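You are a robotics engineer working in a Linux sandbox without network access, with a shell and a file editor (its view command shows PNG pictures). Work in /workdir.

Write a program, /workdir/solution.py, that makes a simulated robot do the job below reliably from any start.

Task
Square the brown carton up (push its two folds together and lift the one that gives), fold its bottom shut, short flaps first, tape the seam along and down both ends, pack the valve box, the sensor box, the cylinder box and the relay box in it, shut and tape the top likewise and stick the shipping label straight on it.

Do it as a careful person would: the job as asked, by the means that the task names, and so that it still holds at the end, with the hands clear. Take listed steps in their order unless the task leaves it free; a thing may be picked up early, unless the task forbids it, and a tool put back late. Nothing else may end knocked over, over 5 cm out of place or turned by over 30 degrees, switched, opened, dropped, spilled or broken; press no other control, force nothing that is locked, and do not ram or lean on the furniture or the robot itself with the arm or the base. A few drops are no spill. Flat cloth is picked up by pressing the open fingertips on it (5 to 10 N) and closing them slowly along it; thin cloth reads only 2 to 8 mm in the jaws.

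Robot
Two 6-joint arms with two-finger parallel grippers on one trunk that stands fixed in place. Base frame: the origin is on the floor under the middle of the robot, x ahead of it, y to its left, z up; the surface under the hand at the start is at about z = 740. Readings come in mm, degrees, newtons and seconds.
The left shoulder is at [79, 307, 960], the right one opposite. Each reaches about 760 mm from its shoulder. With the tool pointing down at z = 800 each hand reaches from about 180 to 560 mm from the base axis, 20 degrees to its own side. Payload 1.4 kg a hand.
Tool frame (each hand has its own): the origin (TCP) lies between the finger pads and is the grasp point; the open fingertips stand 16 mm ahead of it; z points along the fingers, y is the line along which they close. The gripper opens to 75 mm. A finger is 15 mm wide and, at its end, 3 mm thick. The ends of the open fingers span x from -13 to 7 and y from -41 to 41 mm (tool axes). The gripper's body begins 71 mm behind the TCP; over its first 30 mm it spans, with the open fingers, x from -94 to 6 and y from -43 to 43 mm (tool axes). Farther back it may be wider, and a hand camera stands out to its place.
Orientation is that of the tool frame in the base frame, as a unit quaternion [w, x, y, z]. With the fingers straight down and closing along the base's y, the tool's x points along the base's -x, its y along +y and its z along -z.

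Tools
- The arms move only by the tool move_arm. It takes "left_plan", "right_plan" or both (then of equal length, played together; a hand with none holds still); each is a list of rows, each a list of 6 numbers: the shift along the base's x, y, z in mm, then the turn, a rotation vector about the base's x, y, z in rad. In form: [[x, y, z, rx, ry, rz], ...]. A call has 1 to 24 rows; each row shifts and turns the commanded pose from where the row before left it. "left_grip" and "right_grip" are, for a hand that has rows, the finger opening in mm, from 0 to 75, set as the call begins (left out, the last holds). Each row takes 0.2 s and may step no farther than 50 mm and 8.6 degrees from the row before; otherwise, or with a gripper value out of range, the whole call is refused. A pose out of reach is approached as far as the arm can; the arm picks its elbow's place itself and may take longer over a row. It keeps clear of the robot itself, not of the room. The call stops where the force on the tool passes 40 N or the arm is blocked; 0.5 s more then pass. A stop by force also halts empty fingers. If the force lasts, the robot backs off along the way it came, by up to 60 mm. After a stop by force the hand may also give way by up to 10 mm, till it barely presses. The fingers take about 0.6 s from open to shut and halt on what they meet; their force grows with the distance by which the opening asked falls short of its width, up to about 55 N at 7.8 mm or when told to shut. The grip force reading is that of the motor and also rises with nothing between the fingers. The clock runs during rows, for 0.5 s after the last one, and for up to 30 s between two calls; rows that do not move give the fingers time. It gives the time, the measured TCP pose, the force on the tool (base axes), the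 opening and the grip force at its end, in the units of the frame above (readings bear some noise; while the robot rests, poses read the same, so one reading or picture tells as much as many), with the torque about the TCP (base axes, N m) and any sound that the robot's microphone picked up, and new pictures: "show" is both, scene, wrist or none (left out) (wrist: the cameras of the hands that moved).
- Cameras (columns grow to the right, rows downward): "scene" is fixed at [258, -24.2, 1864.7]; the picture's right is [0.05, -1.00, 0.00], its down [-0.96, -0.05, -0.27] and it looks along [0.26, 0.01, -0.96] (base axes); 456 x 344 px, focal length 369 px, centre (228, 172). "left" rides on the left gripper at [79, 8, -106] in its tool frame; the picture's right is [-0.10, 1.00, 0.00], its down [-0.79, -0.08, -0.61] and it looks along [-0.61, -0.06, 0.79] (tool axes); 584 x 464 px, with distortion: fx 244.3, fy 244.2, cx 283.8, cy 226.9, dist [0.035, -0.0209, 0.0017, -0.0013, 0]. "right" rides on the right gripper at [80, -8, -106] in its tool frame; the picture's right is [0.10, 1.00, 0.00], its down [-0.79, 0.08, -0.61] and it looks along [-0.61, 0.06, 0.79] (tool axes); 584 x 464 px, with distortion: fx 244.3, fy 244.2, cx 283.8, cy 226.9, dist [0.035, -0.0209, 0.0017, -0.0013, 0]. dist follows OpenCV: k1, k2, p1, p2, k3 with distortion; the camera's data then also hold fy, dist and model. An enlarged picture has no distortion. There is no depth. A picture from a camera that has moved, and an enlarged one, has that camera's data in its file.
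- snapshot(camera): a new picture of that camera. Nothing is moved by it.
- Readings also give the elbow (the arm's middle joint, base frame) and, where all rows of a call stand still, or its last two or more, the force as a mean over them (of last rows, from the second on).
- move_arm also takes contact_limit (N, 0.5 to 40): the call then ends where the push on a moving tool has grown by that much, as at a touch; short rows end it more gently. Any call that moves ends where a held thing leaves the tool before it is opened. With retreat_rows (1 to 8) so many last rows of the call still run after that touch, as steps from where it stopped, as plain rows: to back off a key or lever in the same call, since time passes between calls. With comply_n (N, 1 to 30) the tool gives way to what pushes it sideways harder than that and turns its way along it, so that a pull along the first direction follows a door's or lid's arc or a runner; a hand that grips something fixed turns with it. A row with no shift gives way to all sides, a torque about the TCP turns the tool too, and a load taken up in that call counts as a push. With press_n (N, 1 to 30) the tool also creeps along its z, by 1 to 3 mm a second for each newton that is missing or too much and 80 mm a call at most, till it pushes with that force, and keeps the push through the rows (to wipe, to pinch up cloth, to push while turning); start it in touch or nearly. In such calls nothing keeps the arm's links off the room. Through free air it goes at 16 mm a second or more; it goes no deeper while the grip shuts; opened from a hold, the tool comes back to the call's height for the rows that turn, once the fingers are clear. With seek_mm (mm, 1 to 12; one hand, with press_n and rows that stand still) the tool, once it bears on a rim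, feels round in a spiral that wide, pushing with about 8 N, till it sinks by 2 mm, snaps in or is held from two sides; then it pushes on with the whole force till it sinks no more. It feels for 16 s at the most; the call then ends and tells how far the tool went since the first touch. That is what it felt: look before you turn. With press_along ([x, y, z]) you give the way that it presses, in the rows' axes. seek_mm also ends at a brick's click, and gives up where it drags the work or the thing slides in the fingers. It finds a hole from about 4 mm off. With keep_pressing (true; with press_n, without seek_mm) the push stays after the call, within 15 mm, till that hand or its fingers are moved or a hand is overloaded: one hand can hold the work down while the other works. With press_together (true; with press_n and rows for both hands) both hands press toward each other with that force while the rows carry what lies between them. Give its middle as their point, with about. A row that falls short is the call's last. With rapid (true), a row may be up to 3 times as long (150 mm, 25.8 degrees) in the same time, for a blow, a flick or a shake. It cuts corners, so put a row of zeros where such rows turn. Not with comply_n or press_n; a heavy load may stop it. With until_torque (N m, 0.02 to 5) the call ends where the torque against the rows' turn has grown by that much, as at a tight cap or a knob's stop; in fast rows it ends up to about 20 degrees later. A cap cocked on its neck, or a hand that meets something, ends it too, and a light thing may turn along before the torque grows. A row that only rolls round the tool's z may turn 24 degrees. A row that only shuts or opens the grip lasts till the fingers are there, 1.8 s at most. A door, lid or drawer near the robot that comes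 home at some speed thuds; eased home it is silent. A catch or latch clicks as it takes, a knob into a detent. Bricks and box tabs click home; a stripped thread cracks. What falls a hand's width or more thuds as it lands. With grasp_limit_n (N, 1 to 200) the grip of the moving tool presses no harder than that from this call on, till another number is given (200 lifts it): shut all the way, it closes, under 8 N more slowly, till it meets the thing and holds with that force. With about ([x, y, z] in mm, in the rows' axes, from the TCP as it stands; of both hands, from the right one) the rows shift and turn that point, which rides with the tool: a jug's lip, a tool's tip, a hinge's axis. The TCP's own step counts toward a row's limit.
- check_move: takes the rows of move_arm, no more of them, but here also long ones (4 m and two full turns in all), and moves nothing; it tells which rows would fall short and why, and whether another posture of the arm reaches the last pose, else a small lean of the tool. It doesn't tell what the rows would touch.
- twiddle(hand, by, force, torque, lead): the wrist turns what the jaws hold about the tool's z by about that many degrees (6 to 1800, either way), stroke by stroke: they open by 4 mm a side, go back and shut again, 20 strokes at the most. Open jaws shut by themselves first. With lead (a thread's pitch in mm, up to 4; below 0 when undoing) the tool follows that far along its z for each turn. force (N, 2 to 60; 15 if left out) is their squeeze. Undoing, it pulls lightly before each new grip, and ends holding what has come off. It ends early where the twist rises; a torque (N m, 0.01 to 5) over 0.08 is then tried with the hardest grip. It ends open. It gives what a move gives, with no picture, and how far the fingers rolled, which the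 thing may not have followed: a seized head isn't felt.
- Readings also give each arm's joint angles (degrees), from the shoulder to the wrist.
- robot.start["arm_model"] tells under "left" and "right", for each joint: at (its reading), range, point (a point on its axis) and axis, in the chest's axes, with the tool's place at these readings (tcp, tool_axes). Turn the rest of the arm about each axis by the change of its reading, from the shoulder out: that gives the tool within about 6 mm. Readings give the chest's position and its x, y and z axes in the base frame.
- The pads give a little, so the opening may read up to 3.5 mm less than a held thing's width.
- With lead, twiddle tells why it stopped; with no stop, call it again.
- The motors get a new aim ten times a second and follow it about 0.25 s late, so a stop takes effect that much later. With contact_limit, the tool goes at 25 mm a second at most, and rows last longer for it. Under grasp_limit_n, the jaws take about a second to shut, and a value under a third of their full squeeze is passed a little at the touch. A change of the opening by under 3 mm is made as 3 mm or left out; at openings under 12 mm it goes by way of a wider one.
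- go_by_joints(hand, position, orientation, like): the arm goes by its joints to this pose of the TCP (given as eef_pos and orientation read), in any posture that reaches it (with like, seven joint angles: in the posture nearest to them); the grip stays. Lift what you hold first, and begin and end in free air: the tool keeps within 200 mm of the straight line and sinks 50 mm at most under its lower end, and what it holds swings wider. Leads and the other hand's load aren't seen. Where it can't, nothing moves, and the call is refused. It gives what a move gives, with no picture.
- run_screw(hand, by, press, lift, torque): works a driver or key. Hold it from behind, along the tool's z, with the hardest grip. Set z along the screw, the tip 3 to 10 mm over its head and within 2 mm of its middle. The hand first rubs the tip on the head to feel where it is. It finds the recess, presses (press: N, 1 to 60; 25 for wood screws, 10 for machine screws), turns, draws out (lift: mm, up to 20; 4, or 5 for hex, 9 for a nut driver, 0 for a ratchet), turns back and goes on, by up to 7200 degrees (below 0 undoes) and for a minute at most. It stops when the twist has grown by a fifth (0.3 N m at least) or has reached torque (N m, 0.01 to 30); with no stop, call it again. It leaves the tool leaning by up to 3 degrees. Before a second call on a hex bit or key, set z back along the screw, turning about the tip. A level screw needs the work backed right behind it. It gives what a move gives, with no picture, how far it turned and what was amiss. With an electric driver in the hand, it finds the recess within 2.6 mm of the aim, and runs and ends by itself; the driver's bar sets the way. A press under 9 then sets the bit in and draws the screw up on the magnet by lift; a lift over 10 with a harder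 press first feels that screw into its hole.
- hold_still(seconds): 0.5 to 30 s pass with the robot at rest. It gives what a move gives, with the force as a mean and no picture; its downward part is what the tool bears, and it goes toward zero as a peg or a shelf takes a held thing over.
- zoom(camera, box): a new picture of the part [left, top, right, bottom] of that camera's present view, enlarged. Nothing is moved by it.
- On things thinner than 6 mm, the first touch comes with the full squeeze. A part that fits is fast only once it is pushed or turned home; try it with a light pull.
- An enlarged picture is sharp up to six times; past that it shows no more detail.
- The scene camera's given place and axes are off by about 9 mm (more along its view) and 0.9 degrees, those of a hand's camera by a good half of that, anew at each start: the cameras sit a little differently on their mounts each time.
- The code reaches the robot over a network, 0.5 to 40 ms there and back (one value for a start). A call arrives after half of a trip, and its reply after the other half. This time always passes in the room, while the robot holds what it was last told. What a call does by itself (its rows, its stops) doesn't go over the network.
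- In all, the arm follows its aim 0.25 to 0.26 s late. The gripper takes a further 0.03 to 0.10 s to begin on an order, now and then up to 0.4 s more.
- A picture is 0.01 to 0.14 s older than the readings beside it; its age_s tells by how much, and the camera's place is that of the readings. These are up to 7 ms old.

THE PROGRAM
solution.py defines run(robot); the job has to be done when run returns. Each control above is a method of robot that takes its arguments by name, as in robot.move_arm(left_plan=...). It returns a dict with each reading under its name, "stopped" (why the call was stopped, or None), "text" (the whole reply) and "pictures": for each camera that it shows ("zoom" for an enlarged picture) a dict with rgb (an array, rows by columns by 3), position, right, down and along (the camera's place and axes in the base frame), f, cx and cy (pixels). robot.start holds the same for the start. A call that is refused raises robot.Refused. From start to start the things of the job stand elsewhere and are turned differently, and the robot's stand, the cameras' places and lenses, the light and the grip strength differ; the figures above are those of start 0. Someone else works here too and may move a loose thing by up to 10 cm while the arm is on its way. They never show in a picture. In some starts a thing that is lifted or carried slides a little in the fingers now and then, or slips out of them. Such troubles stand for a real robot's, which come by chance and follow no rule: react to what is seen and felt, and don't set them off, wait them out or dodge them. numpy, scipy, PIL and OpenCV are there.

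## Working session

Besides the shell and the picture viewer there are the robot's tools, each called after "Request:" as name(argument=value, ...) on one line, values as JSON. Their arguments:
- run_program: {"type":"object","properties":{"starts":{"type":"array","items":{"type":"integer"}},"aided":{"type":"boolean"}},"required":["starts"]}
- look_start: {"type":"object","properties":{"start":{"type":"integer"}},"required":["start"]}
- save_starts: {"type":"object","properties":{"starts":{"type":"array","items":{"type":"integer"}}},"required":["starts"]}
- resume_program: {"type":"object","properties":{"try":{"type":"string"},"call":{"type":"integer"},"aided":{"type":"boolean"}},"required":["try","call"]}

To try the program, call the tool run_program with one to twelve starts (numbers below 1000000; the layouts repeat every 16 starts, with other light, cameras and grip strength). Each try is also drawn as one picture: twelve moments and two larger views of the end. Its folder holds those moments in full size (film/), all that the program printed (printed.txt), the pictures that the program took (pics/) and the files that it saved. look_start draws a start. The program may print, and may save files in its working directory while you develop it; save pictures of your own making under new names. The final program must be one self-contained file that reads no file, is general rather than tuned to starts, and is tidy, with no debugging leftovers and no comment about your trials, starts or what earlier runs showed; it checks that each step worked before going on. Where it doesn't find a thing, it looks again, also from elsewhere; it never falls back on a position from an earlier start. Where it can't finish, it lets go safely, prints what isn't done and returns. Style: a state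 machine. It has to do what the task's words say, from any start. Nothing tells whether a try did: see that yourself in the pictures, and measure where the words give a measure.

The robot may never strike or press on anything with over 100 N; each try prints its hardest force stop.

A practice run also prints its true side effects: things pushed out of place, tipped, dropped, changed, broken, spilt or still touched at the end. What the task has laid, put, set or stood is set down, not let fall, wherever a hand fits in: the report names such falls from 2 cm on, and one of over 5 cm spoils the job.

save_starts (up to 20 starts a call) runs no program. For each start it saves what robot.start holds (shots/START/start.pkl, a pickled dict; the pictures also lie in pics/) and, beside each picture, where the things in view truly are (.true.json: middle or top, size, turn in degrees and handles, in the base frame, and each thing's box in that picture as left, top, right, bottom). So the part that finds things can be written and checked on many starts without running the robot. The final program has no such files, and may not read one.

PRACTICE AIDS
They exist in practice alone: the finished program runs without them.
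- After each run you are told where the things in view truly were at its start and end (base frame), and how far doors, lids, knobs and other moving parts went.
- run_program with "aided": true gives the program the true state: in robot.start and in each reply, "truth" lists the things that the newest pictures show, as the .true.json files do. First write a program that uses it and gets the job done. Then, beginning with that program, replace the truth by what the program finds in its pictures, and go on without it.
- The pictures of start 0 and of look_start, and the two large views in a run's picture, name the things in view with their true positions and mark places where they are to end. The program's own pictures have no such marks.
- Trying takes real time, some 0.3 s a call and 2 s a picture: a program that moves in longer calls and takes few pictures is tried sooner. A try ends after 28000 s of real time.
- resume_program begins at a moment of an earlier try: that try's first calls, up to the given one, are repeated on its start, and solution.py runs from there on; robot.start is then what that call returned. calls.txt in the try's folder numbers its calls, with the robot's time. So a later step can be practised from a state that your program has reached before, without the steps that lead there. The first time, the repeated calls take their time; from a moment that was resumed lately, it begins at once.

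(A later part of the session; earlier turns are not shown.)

```bash
cd /workdir && cat src/e_strokes.py
```

```text
from d_room import *
# ---------------------------------------------------------------- strokes
# Most are given in a work frame: x along the carton to its left end, y toward the robot, z up.

ALONG, NEAR = AHEAD, LEFTWARD
END = HALF_LENGTH + BOARD
FLOOR = 2.5 * BOARD - 2 * HALF_HEIGHT
SHUT = {"left": 0, "right": 0}


def choices(*axes):
    """Every mix of the axes' values, led by a cost that grows with the place of each value in its axis."""
    return [(3.0 * sum(k for k, _ in mix), *(value for _, value in mix)) for mix in itertools.product(*map(enumerate, axes))]


def in_step(moments):
    return {hand: [moment[hand] for moment in moments] for hand in moments[0]}


def piece(ways, first, last=None):
    return {hand: way[first:last] for hand, way in ways.items()}


def pointing(lean, azimuth):
    """The direction that leans from straight down toward that azimuth."""
    return toward(-UP, toward(ALONG, NEAR, azimuth), lean)


def touching(p, into, z, x, newtons=0.0):
    """The shut fingertips pressing at p on a face."""
    R = frame(ZERO, z, x)[:3, :3]
    bulge = 8.5 * abs(R[:, 0] @ into) + 3 * abs(R[:, 1] @ into)
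    return Push(pose(p - bulge * into, R) @ pose(vec(1.5, 0, 0) - TIP), newtons * into)


def looking(hand, T):
    return Stroke("look from elsewhere", T, choices(), lambda: {hand: [pose()]}, {hand: 75})


# ---- taking, setting down and dragging; a grip is the tool's pose in the thing's frame

def grips(thing):
    leans = choices(thing.holds(), (0, 15, -15, 28, -28, 40, -38, 48))
    return [(cost, frame(hold, toward(-UP, -x, lean), x=x)) for cost, hold, lean in leans for x in (AHEAD, -AHEAD)]


def taking(thing, offers, spare=26.0):
    """Down on a thing with one of the (cost, hand, grip) offered; if the jaws come askew, they turn it as they shut."""
    def make(hand, grip, skew, cant):
        T = turned(grip, rad(vec(cant, 0, skew)), grip[:3, 3])
        return {hand: [shifted(T, 45 * UP - 20 * T[:3, 2]), shifted(T, 25 * UP), T, shifted(T, 45 * UP)]}
    options = [(cost + 0.5 * abs(skew) + 1.5 * abs(cant), hand, grip, skew, cant)
               for cost, hand, grip in offers for skew in (0, 8, -8, 16, -16, 24, -24) for cant in (0, 12, -12)]
    return Stroke(f"take the {thing.name}", thing.T, options, make, dict.fromkeys(SIDE, min(thing.width + spare, 75)), touch=(thing.name, "table"))


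def setting_down(thing, hand, grip, spots):
    def make(spot):
        return {hand: [shifted(spot @ grip, 45 * UP), shifted(spot @ grip, -2 * UP), shifted(spot @ grip, 55 * UP)]}
    return Stroke(f"set the {thing.name} down", pose(), spots, make, {hand: thing.width + 18}, ("table",), (thing.name,))


def dragging(tool, moves, newtons, drag):
    """Fingers that come down, press, and take along through these moves what lies under them."""
    way = [move @ tool for move in moves]
    pulls = [drag * level(b[:3, 3] - a[:3, 3] + 1e-3) for a, b in zip([tool] + way, way)]
    return ([shifted(tool, 35 * UP), tool, Push(tool, -newtons * UP)] + [Push(T, pull - newtons * UP) for T, pull in zip(way, pulls)]
            + [Push(way[-1], -newtons * UP), way[-1], shifted(way[-1], 45 * UP)])


def sliding(carton, goal):
    """Two fingers can turn the flat carton only while it moves, so they go in loops where the straight way is too short."""
    loops = max(round((8 * deg(norm(turn_between(carton.T, goal))) - norm(goal[:3, 3] - carton.p)) / 100 + 0.3), 0)
    moves = [shifted(blend(carton.T, goal, t), bool(loops) * 17 * min(1, 6 * (1 - t)) * toward(AHEAD, LEFTWARD, 360 * loops * t)) @ inv(carton.T)
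             for t in fractions(4 + 8 * loops)]

    def make(hand, offset, lean, azimuth):
        x = toward(AHEAD, LEFTWARD, azimuth)
        return {hand: dragging(touching(apply(carton.T, vec(offset, 6, 0)), -UP, toward(-UP, -x, lean), x).pose, moves, 8, 4)}
    options = [(*o, azimuth) for o in choices(("right", "left"), (0, 40), (0, 15, -15, 28)) for azimuth in range(0, 360, 30)]
    return Stroke("slide the flat carton", pose(), options, make, dict.fromkeys(SIDE, 75), touch=("carton", "table"))


# ---- squaring up, standing and turning the carton

BESIDE, OVERBENT = 14.0, 134.0
AT_GOAL, LETTING_BACK = -7, -4  # the moments of squaring with which its last two parts begin


def on_fold(hand, p, lean, away, force=ZERO):
    """The foremost corner of the shut fingertips at p, facing the other hand."""
    inward = -SIDE[hand] * ALONG
    corner = vec(7, -3 * SIDE[hand], 16)
    T = frame(p, rx(-rad(away)) @ toward(-UP, inward, lean), x=rx(-rad(away)) @ (NEAR + 0.2 * inward))
    return Push(T @ pose(-corner), force, corner)


def squaring(carton, goal):
    """Down beside the folds, against them and round to square; then along to the goal and far past square, since it springs back.

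    Until the right wall is steep, a fingertip would slide down it, so the side of the finger bears on its upper edge.
    """
    drift = inv(carton.fold()) @ goal

    def make(left_lean, left_away, right_lean, right_away):
        def moment(degrees, newtons, out=0.0, up=0.0):
            lifted = np.interp(degrees, (70, 95), (0, 1))
            leans = np.interp(degrees, (95, 130), (left_lean, 62)), np.interp(degrees, (10, 82, 112, 135, 160), (0, right_lean, 45, 45, 20))
            left = vec(15 * lifted * np.tan(rad(degrees - 90)), 0, BOARD + 15 * lifted)
            edge = vec(-2 * HALF_LENGTH - BOARD * np.sin(rad(degrees)), 0, BOARD) + 2 * HALF_WIDTH * toward(-ALONG, UP, degrees)
            right = edge + np.interp(degrees, (16, 70), (4, 14)) * toward(-UP, ALONG, min(leans[1], 90 - degrees))
            force = newtons * unit(left - right)
            down = 5 * (1 - lifted) if newtons else 0
            return {"left": on_fold("left", left + vec(out, 0, up), leans[0], left_away, vec(-force[0], 0, -down)),
                    "right": on_fold("right", right + vec(-out, 0, up), leans[1], right_away, force)}
        first = max(carton.squareness, 2)
        arc = [m for m in ((3, 23), (6, 28), (10, 26), (16, 18), (25, 11), (40, 6), (58, 4), (70, 4), (82, 4), (95, 4)) if m[0] > first]
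        here = in_step([moment(*m) for m in ((first, 0, BESIDE, 30), (first, 0, BESIDE), (first, 4), *arc)])
        there = in_step([moment(*m) for m in ((100, 4), (116, 4), (OVERBENT, 4), (116, 1), (100, 0), (90, 0, 20), (90, 0, 35, 30))])
        return {h: here[h] + placed(drift, there[h]) for h in SIDE}
    options = choices((38, 28), (12, 26, 38), (4, 12), (8, 22))
    return Stroke("square the carton", carton.fold(), options, make, SHUT, ("table",), ("carton",))


def standing(carton, spot):
    """The left hand pinches the uppermost bottom flap and stands the carton on its top flaps."""
    def make(dip, skew, along):
        a = carton.angles[0]
        edge = HALF_WIDTH * vec(-np.cos(a), np.sin(a), 0) + vec(along, BOARD + 1, 18 - HINGE["back"] - FLAP)
        pinch = frame(edge, toward(UP, -AHEAD, skew), x=AHEAD + UP)
        dipped = turned(pinch, rad(dip) * AHEAD, edge)
        flight = carton.flight(spot)[1:]
        return {"left": [carton.T @ shifted(dipped, -50 * rx(rad(dip)) @ UP), carton.T @ dipped,
                         *(T @ pinch for T in flight), flight[-1] @ shifted(pinch, -30 * UP - 35 * pinch[:3, 2])]}
    options = choices((5, 0, 10, 15), (45, 55, 35, 62), (15, 35))
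    return Stroke("stand the carton up", pose(), options, make, {"left": 44}, ignore=("carton",))


def carrying(carton, spot, roll):
    """Both hands press on the end walls and take the carton to the spot, rolling it on by that many quarters."""
    middle = pose(carton.p, rz(carton.yaw))
    moves = [T @ inv(carton.T) @ middle for T in carton.flight(spot, roll)]

    def way(hand, lean, slope):
        inward = -SIDE[hand] * ALONG
        corner = vec(-11 if hand == "left" else 7, 0, 16)
        T = frame(-END * inward, toward(inward, toward(-NEAR, -UP, slope), lean), x=-SIDE[hand] * inward) @ pose(-corner)
        off, press = shifted(T, -24 * inward), Push(T, 7 * inward, corner)
        spin = np.linspace(0, rad(36) * roll * (hand == "right"), len(moves))
        frames = [move @ pose(R=rx(-angle)) for move, angle in zip(moves, spin)]
        return placed(middle, [off, T, press]) + [placed(W, [press])[0] for W in frames] + placed(frames[-1], [T, off])

    def make(*aims):
        return {"left": way("left", *aims[:2]), "right": way("right", *aims[2:])}
    options = choices((28, 35, 39), (45, 60, 30), (52, 60, 68), (30, 15, 45))
    return Stroke("carry the carton", pose(), options, make, {"left": 50, "right": 0}, ignore=("carton",))


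# ---- flaps

LEAD = 16.0  # by how many degrees the finger's goal runs ahead of the flap; steps are (that angle, the push)
TO_THE_FLAP = [(-22, 0), (-3, 0)]
FOLDING = [(30, 6), (60, 6), (90, 6)]
OFF_THE_FLAP = [(80, 0), (55, 0), (35, 0), (22, 0, 22)]


def hinge_of(pair, hand):
    """The middle of the hinge on that hand's side, and the way out from there."""
    out, half = (SIDE[hand] * ALONG, HALF_LENGTH) if pair == SHORT else (-SIDE[hand] * NEAR, HALF_WIDTH)
    return (half + BOARD / 2) * out + (HINGE[pair[0]] - HALF_HEIGHT) * UP, out


def folding(carton, pair, hands, steps=TO_THE_FLAP + FOLDING + OFF_THE_FLAP):
    """These hands fold the flaps on their sides in turn, while the other hand backs the carton: as high as it can, lest that tip."""
    def make(left_lean, azimuth, right_lean, turn):
        def aims(degrees):
            if pair == LONG:
                return {"left": (pointing(left_lean, azimuth), ALONG), "right": (pointing(right_lean, -70), toward(ALONG, NEAR, turn))}
            steeper = 0.14 * max(degrees, 0)
            return {"left": (pointing(left_lean - steeper, azimuth), -toward(ALONG, NEAR, azimuth)),
                    "right": (pointing(right_lean - steeper, 0) - turn * NEAR, NEAR)}

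        def on_card(hand, degrees, lever, away=0.0):
            hinge, out = hinge_of(pair, hand)
            face = toward(out, UP, degrees)
            slant = -22 * ALONG * ((pair, hand) == (LONG, "left"))  # this finger lies along the card, and touches behind its tip
            return touching(hinge + slant + lever * toward(UP, -out, degrees) + (BOARD / 2 + away) * face, -face, *aims(degrees)[hand]).pose

        def moment(hand, degrees, newtons, clear=0.0):
            other, out, high = OTHER[hand], hinge_of(pair, hand)[1], (pair, hand) == (LONG, "left")
            force = -newtons * toward(out, UP, degrees - (11 if high else 6))
            back = (min(degrees, newtons), 40) if high else (0, -12, max(-3 - degrees, clear))
            return {hand: Push(on_card(hand, degrees, np.interp(degrees, (30, 80), (65, 56)) + clear), force),
                    other: Push(on_card(other, *back), max(force @ (0.3 * UP - out), 0) * out)}
        return in_step([moment(hand, *step) for hand in hands for step in steps])
    options = (choices((55, 62, 48), (180, 190, 170), (45, 37), (0.5, 0.35, 0.7)) if pair == SHORT
               else choices((52, 44), (171, 160, 178, 150), (40, 48, 32), (110, 130, 90)))
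    folded = tuple(f"carton {carton.wall_at(pair, hand)}" for hand in hands)
    others = [("card", T, half) for name, T, half in carton.blocks() if not name.startswith(folded)]
    return Stroke("fold the flaps", carton.lid(), options, make, SHUT, ("card",), ("carton",), blocks=others)


def creasing(carton, wall):
    """Down over a folded short flap and its wall with open jaws, then out to the wall."""
    def make(lean, across):
        steps = ((100, 48), (100, 0), (103, -42), (109, -42))
        return {"right": [fingertips(vec(s * SIDE[wall], across, z), pointing(lean, -90), x=NEAR) for s, z in steps]}
    return Stroke("crease a short flap", carton.lid(), choices((0, 8, 16), (32, 24)), make, {"right": 66}, ignore=(f"carton {wall}",))


def holding_shut(carton):
    """The left hand's open fingers shut both long flaps and hold them."""
    def make(lean):
        return {"left": [touching(vec(62, 0, z), -UP, pointing(lean, 180), ALONG, newtons) for z, newtons in ((72, 0), (32, 6), (0, 16))]}
    return Stroke("hold the flaps shut", carton.lid(), choices((45, 53, 37)), make, {"left": 60}, ignore=("carton",))


# ---- tape: moments are (along, height, the handle's slope, push along, push up) of the roller's axis

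BY_WALL = END + ROLLER_RADIUS
UP_AND_OVER = [(-BY_WALL - 25, -58, 95), (-BY_WALL, -58, 95, 5, 0), (-BY_WALL, -14, 95, 5, 0), (-BY_WALL, 2, 93, 2.5, 1), (-END - 6, 26, 90),
               (-END + 17, 26, 90), (-END + 17, ROLLER_RADIUS, 90, 0.5, -2), (-END + 20, ROLLER_RADIUS, 90, 0.5, -7)]
TO_THE_MIDDLE = [(along, ROLLER_RADIUS, slope, 0, -7) for along, slope in ((-70, 88), (-42, 86), (-18, 85))]
LEAN_FORWARD = [(0, ROLLER_RADIUS, 36, 0, -7)]
ON_TO_THE_END = [(along, ROLLER_RADIUS, 36, 0, -7) for along in (25, 58, 90)]
OVER_THE_EDGE = [(END, 11, 36, 0, -5), (BY_WALL + 1, 5, 36, 0, -1.5), (BY_WALL + 2, -10, 36, 0, -1.5)]
DOWN_THE_END = [(BY_WALL, -16, 36, -3, -1.5), (BY_WALL, -30, 36, -4.5, -1), (BY_WALL, -66, 36, -4.5, 0)]
CUT = [(BY_WALL, -65, 58, -4.5, 0)]
AWAY = [(BY_WALL + 10, -63, 58), (BY_WALL + 45, -50, 55)]
OFF = [(BY_WALL + 70, 45, 50)]
GUN_SHAPE = Gun().balls()


def taping_grips(gun):
    return [(cost, "right", frame(gun.holds()[0], toward(-UP, AHEAD, lean), x=AHEAD)) for cost, lean in choices((15, 25))]


def taping(carton, grasp, moments):
    """The roller along the seam; grasp is the gun in the tool frame."""
    def gun_at(s, z, slope, along=0.0, up=0.0):
        gun = frame(vec(s, 0, z), NEAR, x=-toward(ALONG, UP, slope)) @ pose(-ROLLER)
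        return Push(gun @ inv(grasp), vec(along, 0, up), apply(grasp, ROLLER))

    def make():
        return {"right": [gun_at(*moment) for moment in moments]}
    return Stroke("tape the seam", carton.lid(), choices(), make, {}, ignore=("carton", "tape gun"), load=moved_balls(grasp, GUN_SHAPE))


def steadying(carton, grasp):
    """The left hand bears on the far flap while the gun goes down the end."""
    def make(along, lean, azimuth, roll):
        z = pointing(lean, azimuth)
        return {"left": [touching(vec(along, -56, up), -UP, z, rot(rad(roll) * z) @ UP, newtons) for up, newtons in ((30, 0), (0, 0), (0, 18))]}
    options = choices((80, 90), (62, 50), (130, 140), (25, 5, 45))
    gun = taping(carton, grasp, ON_TO_THE_END + OVER_THE_EDGE + DOWN_THE_END + CUT + AWAY).swept()
    return Stroke("steady the carton", carton.lid(), options, make, {"left": 30}, ignore=("carton",), rest=(gun,))


def viewing_end(carton, hand):
    """This hand points at the end wall on its side, for its camera to see."""
    def make(lean, turn):
        out = toward(SIDE[hand] * ALONG, NEAR, turn)
        return {hand: [frame(vec(SIDE[hand] * END, 0, -25), toward(-UP, -out, lean), x=out) @ pose(vec(13, 0, -115))]}
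    return Stroke("look at an end", carton.lid(), choices((25, 15, 35), (0, 25, 40, 50)), make, {hand: 75})


# ---- packing

class Berth(NamedTuple):
    """Where a box goes in the lid's frame: it comes down at the first place across and is slid through the others."""
    along: float
    across: tuple
    floor: float = FLOOR


# The hand cannot reach the floor by the near wall, so the sensor box shoves the valve box there.
BERTHS = {"valve box": Berth(0, (12, 19)), "sensor box": Berth(0, (-42, 9, -48)),
          "cylinder box": Berth(-15, (-3,)), "relay box": Berth(0, (-40, -47), FLOOR + BOXES["sensor box"][3])}
HAND_FITS = -6.0  # where the TCP lies along the carton when the hand and its camera are midway between the short flaps


def packing_grips(box):
    grip = frame(box.hold(HAND_FITS - BERTHS[box.name].along), -UP, x=AHEAD)
    return [(0, "right", pose(R=rz(turn)) @ grip) for turn in (0, np.pi)]


def reaching_in(across):
    """The way to point at that place on the floor, with the palm clear of the far wall and the wrist of the far flap."""
    return pointing(np.interp(across, (-48, -20, 19), (15, 8, 5)), -90)


def packing(carton, box):
    berth, middle = BERTHS[box.name], box.grasp[:3, 3]
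    along = np.clip(berth.along - middle[0], HAND_FITS - 4, HAND_FITS + 4)

    def at(across, lift):
        z = reaching_in(across)
        return frame(vec(along, across, berth.floor + box.half[2] - box.half[1] * z[1] + lift), z, x=ALONG) @ pose(-middle[2] * UP)

    def make(lean):
        over, inside = (frame(vec(along, across, z), pointing(lean + 4, -90), x=ALONG) for across, z in ((0, FLAP + 45), (berth.across[0] / 2, 10)))
        down = at(berth.across[-1], 1)
        return {"right": [over, inside, at(berth.across[0], 38), *(at(across, 8) for across in berth.across), down, down @ pose(-35 * UP), inside, over]}
    return Stroke(f"pack the {box.name}", carton.lid(), choices((0, 8)), make, {}, ignore=("carton", "table", *BOXES))


def in_the_sweep(box, wall):
    """How far a packed box reaches into the way that this wall's short flap takes when it is creased."""
    T = box.stowed
    depth = HINGE[wall] - HALF_HEIGHT - T[2, 3] - box.half[2]
    free = HALF_LENGTH - np.sqrt(max(FLAP ** 2 - depth ** 2, 0))
    return SIDE[wall] * T[0, 3] + np.abs(T[0, :3]) @ box.half - free


def nudging(carton, box, distance):
    """Shut fingers reach in between the short flaps and drag a packed box along."""
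    T = box.stowed

    def make():
        tool = fingertips(vec(4 - distance / 2, T[1, 3], T[2, 3] + box.half[2]), pointing(T[1, 3] / 4, 90), x=ALONG)
        way = dragging(tool, [pose(t * distance * ALONG) for t in (0.2, 1)], 6, 2)
        clear = pose((tool[2, 3] - FLAP) * UP)
        return {"right": [way[0] @ clear, *way, way[-1] @ clear]}
    return Stroke(f"shift the {box.name}", carton.lid(), choices(), make, {"right": 0}, ignore=("carton",))


# ---- label

LABEL_PLACE = pose(vec(0, 41, 0), rz(np.pi))
LABEL_PINCH = vec(15 - LABEL[0], 0, 0)


def label_grip(dip, skew, roll):
    return frame(LABEL_PINCH, toward(toward(AHEAD, LEFTWARD, skew), -UP, dip), y=roll * UP) @ pose(vec(3, 0, 0) - TIP)


def peeling(feeder, carton):
    """Jaws over and under the label's free end, then up and away; the last pose only shows that it can be laid."""
    label = feeder.T @ feeder.offered()

    def make(dip, skew, roll):
        T = label_grip(dip, skew, roll)
        back = -level(T[:3, 2])
        laid = inv(label) @ carton.lid() @ LABEL_PLACE @ shifted(T, 30 * UP)
        return {"left": [shifted(T, 42 * back), T, shifted(T, 5 * back + 15 * UP), shifted(T, 25 * back + 70 * UP), laid]}
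    options = choices((15, 20, 10, 25), (0, -15, -30, 15, -45, 30, -55), (1, -1))
    return Stroke("peel the label", label, options, make, {"left": 30}, touch=("feeder",))


def labelling(carton, label):
    """The left hand lays the label, the right one presses its far end, the left slides out and the right dabs the rest down."""
    lid, tool = carton.lid(), label.T @ inv(label.grasp)
    flat = pose(apply(label.T, LABEL_PINCH), rz(label.yaw)) @ pose(-LABEL_PINCH)
    laid = LABEL_PLACE @ inv(flat) @ tool

    def make(lean, azimuth, roll):
        def dab(s, z, newtons=0):
            return touching(vec(s, LABEL_PLACE[1, 3], z), -UP, pointing(lean, azimuth), toward(ALONG, NEAR, roll), newtons)
        left = [shifted(laid, vec(s, 0, z)) for s, z in ((-3, 55), (-3, 30), (0, 7), (0, 7), (0, 7), (30, 9), (110, 50))]
        right = [dab(-115, 45), dab(-100, 40), dab(-32, 25), dab(-32, 0), dab(-32, 0, 7), dab(-32, 0, 7), dab(-32, 0, 7), dab(-32, 15)]
        right += [goal for s in (-5, 20, 42) for goal in (dab(s, 15), dab(s, 0), dab(s, 0, 7), dab(s, 15))]
        return {"left": left, "right": right + [dab(30, 50)]}
    options = choices((25, 35, 15), (-60, -30, -90), (135, 90, 180))
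    return Stroke("lay the label", lid, options, make, {"right": 0}, ignore=("carton",))
```

```bash
cd /workdir && cat src/f_eyes.py
```

```text
from e_strokes import *
# ---------------------------------------------------------------- pictures

# A colour's range of hue (degrees) and its least saturation; brown takes in the tape's orange.
HUES = {"brown": (15, 46, 0.22), "orange": (20, 42, 0.5), "yellow": (36, 62, 0.2), "red": (-20, 14, 0.35),
        "green": (95, 160, 0.13), "blue": (200, 240, 0.1)}
COLOURS = [*HUES, "white", "pale", "dark", ""]
WARM = COLOURS.index("orange")  # the colours up to this one do not show against each other
BARE_TABLE = np.array([[x, y, TABLE] for x in range(380, 600, 12) for y in range(-700, 190, 12)])
ARM_GROUPS = [range(0, 9), range(9, 18), range(18, 27), range(27, 31), (26, 31, 32), range(32, 38), range(36, 40), range(38, 43)]
HIDDEN = -1


def sample(image, pixels, *layer, order=1, outside=0):
    return ndimage.map_coordinates(image, np.broadcast_arrays(*layer, pixels[..., 1], pixels[..., 0]), order=order, cval=outside)


def circle(n):
    return np.array([[np.cos(a), np.sin(a)] for a in 2 * np.pi * fractions(n)])


@functools.cache
def wireframe(half, drum):
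    """Points along a part's edges, each with the normals of the two faces that meet there."""
    ring = circle(24) if drum else itertools.product((-1, 1), repeat=2)
    hull, rows = ConvexHull([vec(*xy, z) * half for xy in ring for z in (-1, 1)]), []
    for (face, k), neighbour in np.ndenumerate(hull.neighbors):
        a, b = hull.equations[[face, neighbour], :3]
        p, q = hull.points[np.delete(hull.simplices[face], k)]
        if face < neighbour and a @ b < 0.999 and norm(q - p) > 2:
            steps = fractions(norm(q - p) / 7)
            rows += [[p + t * (q - p), a, b] for t in steps - steps[0] / 2]
    return hull.points, *np.array(rows).transpose(1, 0, 2)


class Rim(NamedTuple):
    """Points of an outline: their part and colour, their place and the way out, in the room and in the picture."""
    part: np.ndarray
    colour: np.ndarray
    point: np.ndarray
    out: np.ndarray
    pixel: np.ndarray
    normal: np.ndarray
    scale: np.ndarray


class View:
    """A picture freed of distortion, with a map for each colour."""

    def __init__(self, camera, picture, arms, greys):
        self.camera = camera
        self.joints = {hand: (arms.angles(hand), arms.opening(hand)) for hand in SIDE}
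        self.f = vec(picture["f"], picture.get("fy", picture["f"]))
        self.centre = vec(picture["cx"], picture["cy"]) - 0.5
        self.T = frame(picture["position"], picture["along"], x=vec(*picture["right"]))
        rgb = picture["rgb"].astype(np.float32) + 8
        if "dist" in picture:
            rgb = cv2.undistort(rgb, np.vstack([np.column_stack([np.diag(self.f), self.centre]), UP]), vec(*picture["dist"]))
        self.blank = ndimage.binary_dilation(rgb[..., 1] < 8, iterations=3, border_value=1)
        greys[camera] = self.table_grey(rgb, greys.get(camera, vec(140, 140, 133)))
        self.rgb = np.float32(rgb / greys[camera])
        hue, saturation, self.light = cv2.split(cv2.cvtColor(cv2.GaussianBlur(self.rgb, (0, 0), 0.6), cv2.COLOR_RGB2HSV))
        maps = {"pale": (self.light > 0.5) & (saturation < 0.17), "dark": (self.light < 0.68) & (saturation < 0.3)}
        maps["white"] = np.clip((self.light - 1.04) / 0.28, 0, 1.3) * maps["pale"]
        for colour, (low, high, least) in HUES.items():
            maps[colour] = ((hue - low) % 360 < high - low) & (saturation > least)
        maps["blue"] &= saturation * np.maximum(self.light, 0.57) > 0.17  # glare makes it pale
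        for colour in ("yellow", "green", "blue"):
            maps[colour] = np.maximum(maps[colour], 0.5 * maps["white"])
        lettering = np.ones((2 * round(self.f[0] / (70 if camera in SIDE else 330)) + 1,) * 2)
        self.maps = np.array([cv2.morphologyEx(np.float32(maps[colour]), cv2.MORPH_CLOSE, lettering) for colour in COLOURS[:-1]])

    def table_grey(self, rgb, before):
        """The colour of the bare table in this picture, or as before if too little of it shows."""
        greys = sample(rgb.transpose(2, 0, 1), self.project(BARE_TABLE)[0][:, None], np.arange(3), order=0) / before
        greys = greys[(greys[:, 1] > 0.67) & (np.ptp(greys, axis=1) < 0.2 * greys[:, 1])]
        return before * np.median(greys, axis=0) if len(greys) > 60 else before

    def project(self, points):
        """Their pixels and depths."""
        local = (points - self.T[:3, 3]) @ self.T[:3, :3]
        return local[..., :2] / np.maximum(local[..., 2:], 1) * self.f + self.centre, local[..., 2]

    def paint(self, canvas, points, value, radii=None):
        """Fills the outline of these points, or of balls round them."""
        pixels, depths = self.project(points)
        ahead = depths > (15 if radii is None else radii + 12)
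        if radii is not None:
            pixels = pixels[:, None] + circle(8) * (radii * self.f[0] / np.maximum(depths, 1))[:, None, None]
        if ahead.any():
            cv2.fillConvexPoly(canvas, cv2.convexHull(np.int32(16 * pixels[ahead].reshape(-1, 2))), int(value), shift=4)

    def hidden(self, offsets):
        """Where the picture shows nothing, or an arm."""
        canvas = np.zeros(self.blank.shape, np.uint8)
        self.paint(canvas, apply(CHEST[1], wireframe(tuple(CHEST[2]), False)[1]), 1)
        for hand, (q, opening) in self.joints.items():
            balls = arm_balls(hand, q + offsets[hand], opening)
            for group in ARM_GROUPS[:3 if hand == self.camera else None]:
                self.paint(canvas, balls[group, :3], 1, balls[group, 3] + (1 if hand == self.camera else 5))
        return (canvas > 0) | self.blank | (cv2.dilate(canvas, np.ones((61, 61))) * self.maps[-1] * (self.camera in SIDE) > 0)

    def outlines(self, things, hidden):
        """The part of each thing's outline that should show."""
        canvas, eye, rims = np.full(hidden.shape, len(COLOURS), np.int16), self.T[:3, 3], {}
        for number, thing in enumerate(sorted(things, key=lambda t: -norm(t.p - eye)), 1):
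            rows = []
            for k, part in sorted(enumerate(thing.parts()), key=lambda p: -norm(apply(thing.T, p[1].pose[:3, 3]) - eye)):
                T, colour = thing.T @ part.pose, COLOURS.index(part.colour)
                corners, points, a, b = wireframe(tuple(part.half), part.drum)
                self.paint(canvas, apply(T, np.vstack([corners, points])), 16 * number + max(colour, WARM))
                rays = points - apply(inv(T), eye)
                on = ((rays * a).sum(1) * (rays * b).sum(1) < 0) & bool(part.colour)
                out = np.abs((rays * b).sum(1))[on, None] * a[on] + np.abs((rays * a).sum(1))[on, None] * b[on]
                rows.append((np.full(len(out), k), np.full(len(out), colour), apply(T, points[on]), out @ T[:3, :3].T))
            rims[thing] = number, self.rim(*map(np.concatenate, zip(*rows)))
        canvas[hidden] = HIDDEN
        for thing, (number, rim) in rims.items():
            inside, outside = (sample(canvas, rim.pixel + d * rim.normal, order=0, outside=HIDDEN) for d in (-2.5, 2.5))
            own = np.maximum(rim.colour, WARM)
            shows = (inside == 16 * number + own) & (outside % 16 != own) & (outside != HIDDEN)
            shows &= (rim.scale > 0) & (rim.point[:, 2] < TABLE + thing.stands_out_to)
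            rims[thing] = Rim(*(column[shows] for column in rim))
        return rims

    def rim(self, part, colour, point, out):
        out = out / norm(out, axis=1, keepdims=True)
        pixel, depth = self.project(point)
        normal = out @ self.T[:3, :2]
        length = norm(normal, axis=1)
        return Rim(part, colour, point, out, pixel, normal / length[:, None], self.f[0] / depth / length)

    def misses(self, rim, reach):
        """How many pixels farther out than each point its colour ends; nan where it does not within reach."""
        steps = np.arange(-int(reach.max()) - 3, int(reach.max()) + 4)
        profiles = sample(self.maps, rim.pixel[:, None] + steps[:, None] * rim.normal[:, None], rim.colour[:, None])
        drops = ndimage.correlate1d(profiles, vec(1, 1, 1, 0, -1, -1, -1) / 3) * (np.abs(steps) <= reach[:, None])
        best = (drops * (1 - 0.25 * (steps / reach[:, None]) ** 2)).argmax(1)
        across = rim.pixel[:, None] + (steps[best, None] + np.arange(-3, 4))[..., None] * rim.normal[:, None]
        changes = (np.diff(sample(self.rgb.transpose(2, 0, 1), across[:, :, None], np.arange(3)), axis=1) ** 2).sum(2) + 1e-9
        return np.where(drops.max(1) > 0.4, steps[best] + changes @ np.arange(-2.5, 3) / changes.sum(1), np.nan)

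    def matches(self, thing, places, hidden):
        """The best of the places in each region for each shape and turn of the thing, led by how well it fits."""
        maps, eye = np.where(hidden, np.nan, self.maps), self.T[:3, 3]
        far = ndimage.distance_transform_edt(~(maps[COLOURS.index(thing.parts()[0].colour)] > 0.7))
        pixels, depths = self.project(places)
        places = places[sample(far, pixels, order=0, outside=1e4) * np.abs(depths) / self.f[0] < 2 * thing.grain + thing.hollow]
        regions = np.round((places - thing.p) / max(0.3 * (eye[2] - TABLE), 140)) @ (1, 100, 0)
        for region in (places[regions == number] for number in np.unique(regions)):
            middle, centred = region.mean(0), copy.copy(self)
            centred.T, centred.f = frame(eye, middle - eye, x=AHEAD), vec(0.6, 0.6) * norm(middle - eye)
            centred.centre = vec(*hidden.shape[::-1]) / 2
            for (cost, shape), turn in itertools.product(thing.shapes(), thing.turns):
                twin = shape.at(pose(middle + (shape.p - middle) * UP, rz(rad(turn)) @ shape.T[:3, :3]))
                rim = centred.outlines([twin], np.zeros_like(hidden))[twin]
                rim = Rim(*(column[::len(column) // 50 + 1] for column in rim))
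                points = (region - middle)[:, None] + rim.point
                inside, outside = (sample(maps, self.project(points + d * rim.out)[0], rim.colour, order=0, outside=np.nan)
                                   for d in np.outer((-1, 1), thing.grain * np.resize((0.6, 1.2), len(rim.part)))[..., None])
                scores = np.nan_to_num(inside - outside - 0.2).sum(1) / max(len(rim.part), 1) - cost
                yield scores.max(), twin.at(shifted(twin.T, region[scores.argmax()] - middle))

    def find_fingertips(self, tool):
        """The fingertips that stand out in a hand's own picture: their places on the tool and their pixels."""
        tips = {side: vec(7, side * (self.joints[self.camera][1] / 2 + 1.5), 16) for side in (1, -1)}
        pixels = {side: self.project(apply(tool, tip))[0] for side, tip in tips.items()}
        drawn, found = np.full(self.light.shape, 255, np.uint8), []
        for side, pixel in pixels.items():
            wedge = np.array([[-1.5, 0.7], [1.5, 0.7], [13, 18], [-5, 18]]) * (side, 1) * self.f / 244
            cv2.fillConvexPoly(drawn, np.int32(16 * (pixel + wedge)), 0, cv2.LINE_AA, 4)
        for side, (u, v) in ((side, np.int32(pixel)) for side, pixel in pixels.items()):
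            match = cv2.matchTemplate(np.minimum(self.light[v - 34:v + 35, u - 34:u + 35], 0.9), np.float32(drawn[v - 10:v + 11, u - 10:u + 11]), cv2.TM_CCOEFF_NORMED)
            _, likeness, _, place = cv2.minMaxLoc(match)
            if likeness > 0.88:
                found.append((tips[side], pixels[side] + place - 24))
        return found


# ---------------------------------------------------------------- finding things

def own_twists(T):
    """How a body moves (shift of the origin, turn) when it shifts along and turns about its own axes."""
    R = T[:3, :3]
    return np.block([[R, np.cross(T[:3, 3], R.T).T], [np.zeros((3, 3)), R]])


def nudged(T, step):
    return T @ pose(step[:3], rot(step[3:]))


class Eyes:
    """Fits the things' outlines to the pictures; a Kalman filter also learns how the cameras sit and how the joints misread."""

    def __init__(self, robot, arms, world):
        self.robot, self.arms, self.world, self.greys = robot, arms, world, {}
        first = {camera: View(camera, picture, arms, self.greys) for camera, picture in robot.start["pictures"].items()}
        self.mount = {camera: inv(arms.now(camera)) @ view.T if camera in SIDE else view.T for camera, view in first.items()}
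        self.overview, self.unused = first["scene"], [first[hand] for hand in SIDE]
        self.latest, self.agreement = {}, {}
        sizes = {**dict.fromkeys(first, 6), "left arm": 9, "right arm": 9, **{t.name: 6 + len(t.angles) for t in world.things}}
        self.slot = {name: slice(end - size, end) for (name, size), end in zip(sizes.items(), np.cumsum(list(sizes.values())))}
        self.cov = np.eye(sum(sizes.values()))
        self.doubt("scene", np.diag(vec(7, 7, 14, *rad([0.7] * 3)) ** 2))
        for hand in SIDE:
            self.doubt(hand, np.diag(vec(3.5, 3.5, 6, *rad([0.45] * 3)) ** 2))
            A = np.diag(vec(*rad([0.6, 0.6, 0.6, 2.5, 2.5, 2.5]), 3, 3, 3))
            A[6:, :6] = -jacobian(hand, rad([0, 25, 90, 65, 90, 0]), ZERO) @ A[:6, :6]  # joints are off by degrees, yet the TCP only by millimetres
            self.doubt(hand + " arm", A @ A.T)

    def doubt(self, name, cov):
        slot = self.slot[name]
        self.cov[slot], self.cov[:, slot] = 0, 0
        self.cov[slot, slot] = cov

    def loosen(self, thing):
        """Allows for the thing having slid on the table or in the fingers."""
        if thing.hand:
            R, spread = thing.grasp[:3, :3], vec(4, 0.7, 4, *rad([1, 4, 1]))
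        else:
            thing.T = thing.at_rest()
            R, spread = thing.T[:3, :3], vec(15, 15, 0.8, *rad([0.5, 0.5, 8]))
        A = block_diag(R.T * spread[:3], R.T * spread[3:], np.diag(thing.play()))
        self.doubt(thing.name, A @ A.T)

    # ---- taking pictures

    def scene_view(self, things):
        """The whole scene, or the part round these things enlarged."""
        if not things:
            self.overview = View("scene", self.robot.snapshot(camera="scene")["pictures"]["scene"], self.arms, self.greys)
            return self.overview
        size = vec(*self.overview.light.shape[::-1])
        pixels, depths = self.overview.project(np.array([thing.p for thing in things]))
        half = size * min(((np.ptp(pixels, axis=0) + 500 * self.overview.f / depths.mean()) / size).max(), 1) / 2
        middle = np.clip((pixels.min(0) + pixels.max(0)) / 2, half, size - half)
        reply = self.robot.zoom(camera="scene", box=[round(x) for x in (*(middle - half), *(middle + half))])
        return View("scene", reply["pictures"]["zoom"], self.arms, self.greys)

    def hand_view(self, hand):
        return View(hand, self.robot.snapshot(camera=hand)["pictures"][hand], self.arms, self.greys)

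    def tool(self, view):
        return fk(view.camera, view.joints[view.camera][0] + self.arms.offset[view.camera]) if view.camera in SIDE else pose()

    def place(self, views):
        """Puts the cameras and the held things where they are now believed to be."""
        for view in views:
            view.T = self.tool(view) @ self.mount[view.camera]
        for thing in self.world.things:
            if thing.hand:
                thing.T = self.arms.now(thing.hand) @ thing.grasp

    # ---- fitting

    def twists(self, view, name, T, hand):
        """How a body moves with each number of the filter's state."""
        twists = np.zeros((6, len(self.cov)))
        twists[:, self.slot[name]][:, :6] = own_twists(T)
        if hand in SIDE:
            twists[:, self.slot[hand + " arm"]] = np.hstack([joint_twists(hand, view.joints[hand][0] + self.arms.offset[hand]), np.eye(6, 3)])
        return twists

    def slopes(self, view, rim, twists, thing=None):
        """How many pixels each point of a rim moves out with each number of the filter's state."""
        slopes = np.hstack([rim.out, np.cross(rim.point, rim.out)]) @ (twists - self.twists(view, view.camera, view.T, view.camera))
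        if thing and len(thing.angles):
            before = np.array([inv(thing.T @ part.pose) for part in thing.parts()])
            for k, change in enumerate(0.001 * np.eye(len(thing.angles))):
                twin = thing.bent(change)
                moves = (twin.T @ np.array([part.pose for part in twin.parts()]) @ before - np.eye(4))[rim.part, :3] / 0.001
                slopes[:, self.slot[thing.name].start + 6 + k] = np.einsum("ni,nij,nj->n", rim.out, moves, np.insert(rim.point, 3, 1, axis=1))
        return slopes * rim.scale[:, None]

    def measure(self, view, tips, things, reach):
        """Slopes, misses and noise (pixels) of each thing's outline and of the fingertips."""
        for thing, rim in view.outlines(things, view.hidden(self.arms.offset)).items():
            if len(rim.part) > 3:
                slopes = self.slopes(view, rim, self.twists(view, thing.name, thing.T, thing.hand), thing)
                noise = np.hypot(0.8, 0.8 * rim.scale)
                likely = 3 * np.sqrt(((slopes @ self.cov) * slopes).sum(1))
                yield thing, slopes, view.misses(rim, 3 * noise + np.minimum(likely, reach)), noise
        for tip, pixel in tips:
            point = apply(self.tool(view), tip)
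            rim = view.rim(None, None, np.array([point] * 2), np.cross(point - view.T[:3, 3], view.T[:3, :2].T))
            twists = self.twists(view, view.camera, np.zeros((4, 4)), view.camera)
            yield None, self.slopes(view, rim, twists), ((pixel - rim.pixel) * rim.normal).sum(1), np.full(2, 1.5)

    def shift(self, step):
        for camera, mount in self.mount.items():
            self.mount[camera] = nudged(mount, step[self.slot[camera]])
        for hand in SIDE:
            self.arms.offset[hand] = self.arms.offset[hand] + step[self.slot[hand + " arm"]][:6]
            BASE[hand] = BASE[hand] + step[self.slot[hand + " arm"]][6:]
        for thing in self.world.known():
            own = step[self.slot[thing.name]]
            if thing.hand:
                thing.grasp = nudged(thing.grasp, own[:6])
            thing.become(thing.at(nudged(thing.T, own[:6])).bent(own[6:]))

    def fit(self, views, things, keep=True):
        """Gives the things whose outlines disagree with the pictures; the fit is kept only if there are none."""
        prior, moved = np.linalg.inv(self.cov), np.zeros(len(self.cov))
        self.place(views)
        tips = [view.find_fingertips(self.tool(view)) if view.camera in SIDE else [] for view in views]
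        for reach in (28, 20, 14, 9, 5, 3, 1, 0):
            weights, pull, seen, agreed = prior.copy(), -prior @ moved, Counter(), Counter()
            for view, found in zip(views, tips):
                for thing, slopes, misses, noise in self.measure(view, found, things, reach):
                    good, misses = np.isfinite(misses), np.nan_to_num(misses)
                    weight = good * min(1, 12 / max(good.sum(), 1)) / ((noise + reach / 4) ** 2 + misses ** 2 / 2)
                    weights += slopes.T * weight @ slopes
                    pull += slopes.T * weight @ misses
                    seen[thing] += len(good)
                    agreed[thing] += good.sum()
            step = np.linalg.solve(weights, pull)
            moved += step
            self.shift(step)
            self.place(views)
        self.tally = {thing.name: (agreed[thing], seen[thing]) for thing in things if seen[thing]}
        self.agreement = {thing: (agreed[thing] + 3) / (seen[thing] + 4) for thing in things}
        refuted = [thing for thing in things if agreed[thing] < 0.6 * seen[thing] - 5]
        if refuted or not keep:
            self.shift(-moved)
            self.place(views)
        else:
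            self.cov = np.linalg.inv(weights)
        return refuted

    # ---- searching

    def search(self, thing, views, reach):
        """Tries the thing at every place within reach and every turn; takes the best if it is good enough."""
        start = thing.at(thing.at_rest())
        grid = np.array([[x, y, start.p[2]] for x in np.arange(*thing.range_x, thing.grain) for y in np.arange(-850, 450, thing.grain)])
        grid = grid[(norm(grid - start.p, axis=1) < reach) & self.world.before_board(grid)]
        grid = grid[block_gaps(*Room(self.world.blocks(), ignore=(thing.name, "table")).arrays(), np.insert(grid, 3, 0, axis=1)).min(0) > 0]
        tries = (found for view in views for found in view.matches(start, grid, view.hidden(self.arms.offset)))
        score, twin = max(tries, key=lambda found: found[0], default=(0, None))
        self.score = score
        if score > 0.34:
            thing.become(twin)
        return score > 0.34

    def reconsider(self, thing, views, reach):
        """Takes the guess at the thing's shape and place, or at how it sits in the fingers, that agrees best with the pictures."""
        def merit(cost, guess):
            thing.become(guess.at(guess.T))
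            self.loosen(thing)
            self.fit(views, self.world.known(), keep=False)
            return self.agreement[thing] - cost
        believed = thing.at(thing.T)
        guesses = [(-0.03, believed), *(believed.slipped() if thing.hand else believed.shapes())]
        if not thing.hand and self.search(thing, views, reach):
            guesses.append((0.03, thing.at(thing.T)))
        thing.become(max(guesses, key=lambda guess: merit(*guess))[1])
        self.loosen(thing)

    def look(self, things, hands=(), everywhere=False):
        """Looks with the scene camera and these hands' cameras; gives those of the things that it does not find."""
        if hands:
            self.arms.wait()
        self.place([self.overview])
        views = [self.scene_view(() if everywhere else things), *map(self.hand_view, hands)]
        self.place(views)
        self.latest = {view.camera: view for view in views}
        for hand in SIDE:
            slot = self.slot[hand + " arm"]
            self.cov[slot, slot] += np.diag(vec(*rad([0.1, 0.1, 0.1, 0.3, 0.3, 0.3]), 0.3, 0.3, 0.3) ** 2)
        missing = [thing for thing in things if thing.T is None and not self.search(thing, views, np.inf)]
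        found, searched, reach = [thing for thing in things if thing not in missing], set(), np.inf if everywhere else 160
        for thing in found:
            self.loosen(thing)
        self.fit(views, self.world.known(), keep=False)
        for thing in [thing for thing in found if self.agreement[thing] < 0.82]:
            self.reconsider(thing, views, reach)
        while refuted := self.fit(views + self.unused, [thing for thing in self.world.known() if thing not in missing]):
            for thing in refuted:
                if thing.hand or thing in searched or not self.search(thing, views, reach):
                    missing.append(thing)
                searched.add(thing)
                self.loosen(thing)
        self.unused = []
        return [thing for thing in things if thing in missing]

    def find_table(self):
        """Finds the bright rim at the table's near and left edges, and the board at its back."""
        view, world = self.overview, self.world

        def edge(lines, inward):
            outside, *inside = (sample(view.light, view.project(lines + d * inward)[0], outside=np.nan) for d in (-6, 5, 20, 35))
            return lines[np.nan_to_num(np.clip(np.min(inside, axis=0) - outside, 0, 0.5)).mean(1).argmax(), 0]
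        world.near = edge(np.array([[[x, y, TABLE] for y in range(-650, 190, 10)] for x in range(160, 420, 3)]), AHEAD)[0]
        world.left = edge(np.array([[[world.near + x, y, TABLE] for x in range(20, 400, 10)] for y in range(170, 450, 3)]), -LEFTWARD)[1]
        return self.search(world.board, [view], np.inf)

    def share(self, camera, colour, points):
        """How much of that colour these points (in the frame of the carton's lid) show in the camera's last picture."""
        view = self.latest[camera]
        shown = np.where(view.hidden(self.arms.offset), np.nan, np.minimum(view.maps[COLOURS.index(colour)], 1))
        values = sample(shown, view.project(apply(self.world.carton.lid(), points))[0], order=0, outside=np.nan)
        return np.nansum(values, axis=-1) / np.maximum(np.isfinite(values).sum(-1), values.shape[-1] / 2)

    def find_packed(self, box):
        """Finds a packed box's top in the right hand's last picture, near where it was put; tells whether it is there."""
        def cover(alongs, acrosses):
            tops = apply(box.stowed, np.array([vec(*xy, 1) for xy in itertools.product(alongs, acrosses)]) * box.half)
            return self.share("right", box.colour.replace("white", "pale"), shifts[:, None] + tops)
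        shifts = np.array([[a, b, 0] for a in range(-40, 41, 2) for b in range(-44, 45, 2)])
        inside = cover(np.linspace(-0.97, 0.97, 16), np.linspace(-0.9, 0.9, 6))
        best = (inside - cover((-1.12, -1.04, 1.04, 1.12), (-0.5, 0.5)) / 3 - norm(shifts, axis=1) / 1000).argmax()
        if inside[best] > 0.4:
            box.stowed = shifted(box.stowed, shifts[best])
        self.score = inside[best]
        return inside[best] > 0.4

    def tape_on_seam(self):
        return self.share("scene", "orange", [[s, across, 0] for s in range(-100, 101, 10) for across in (-6, 6)]) > 0.7

    def tape_on_end(self, hand):
        return self.share(hand, "orange", [[SIDE[hand] * END, across, -down] for down in range(8, 36, 3) for across in (-6, 0, 6)]) > 0.6
```

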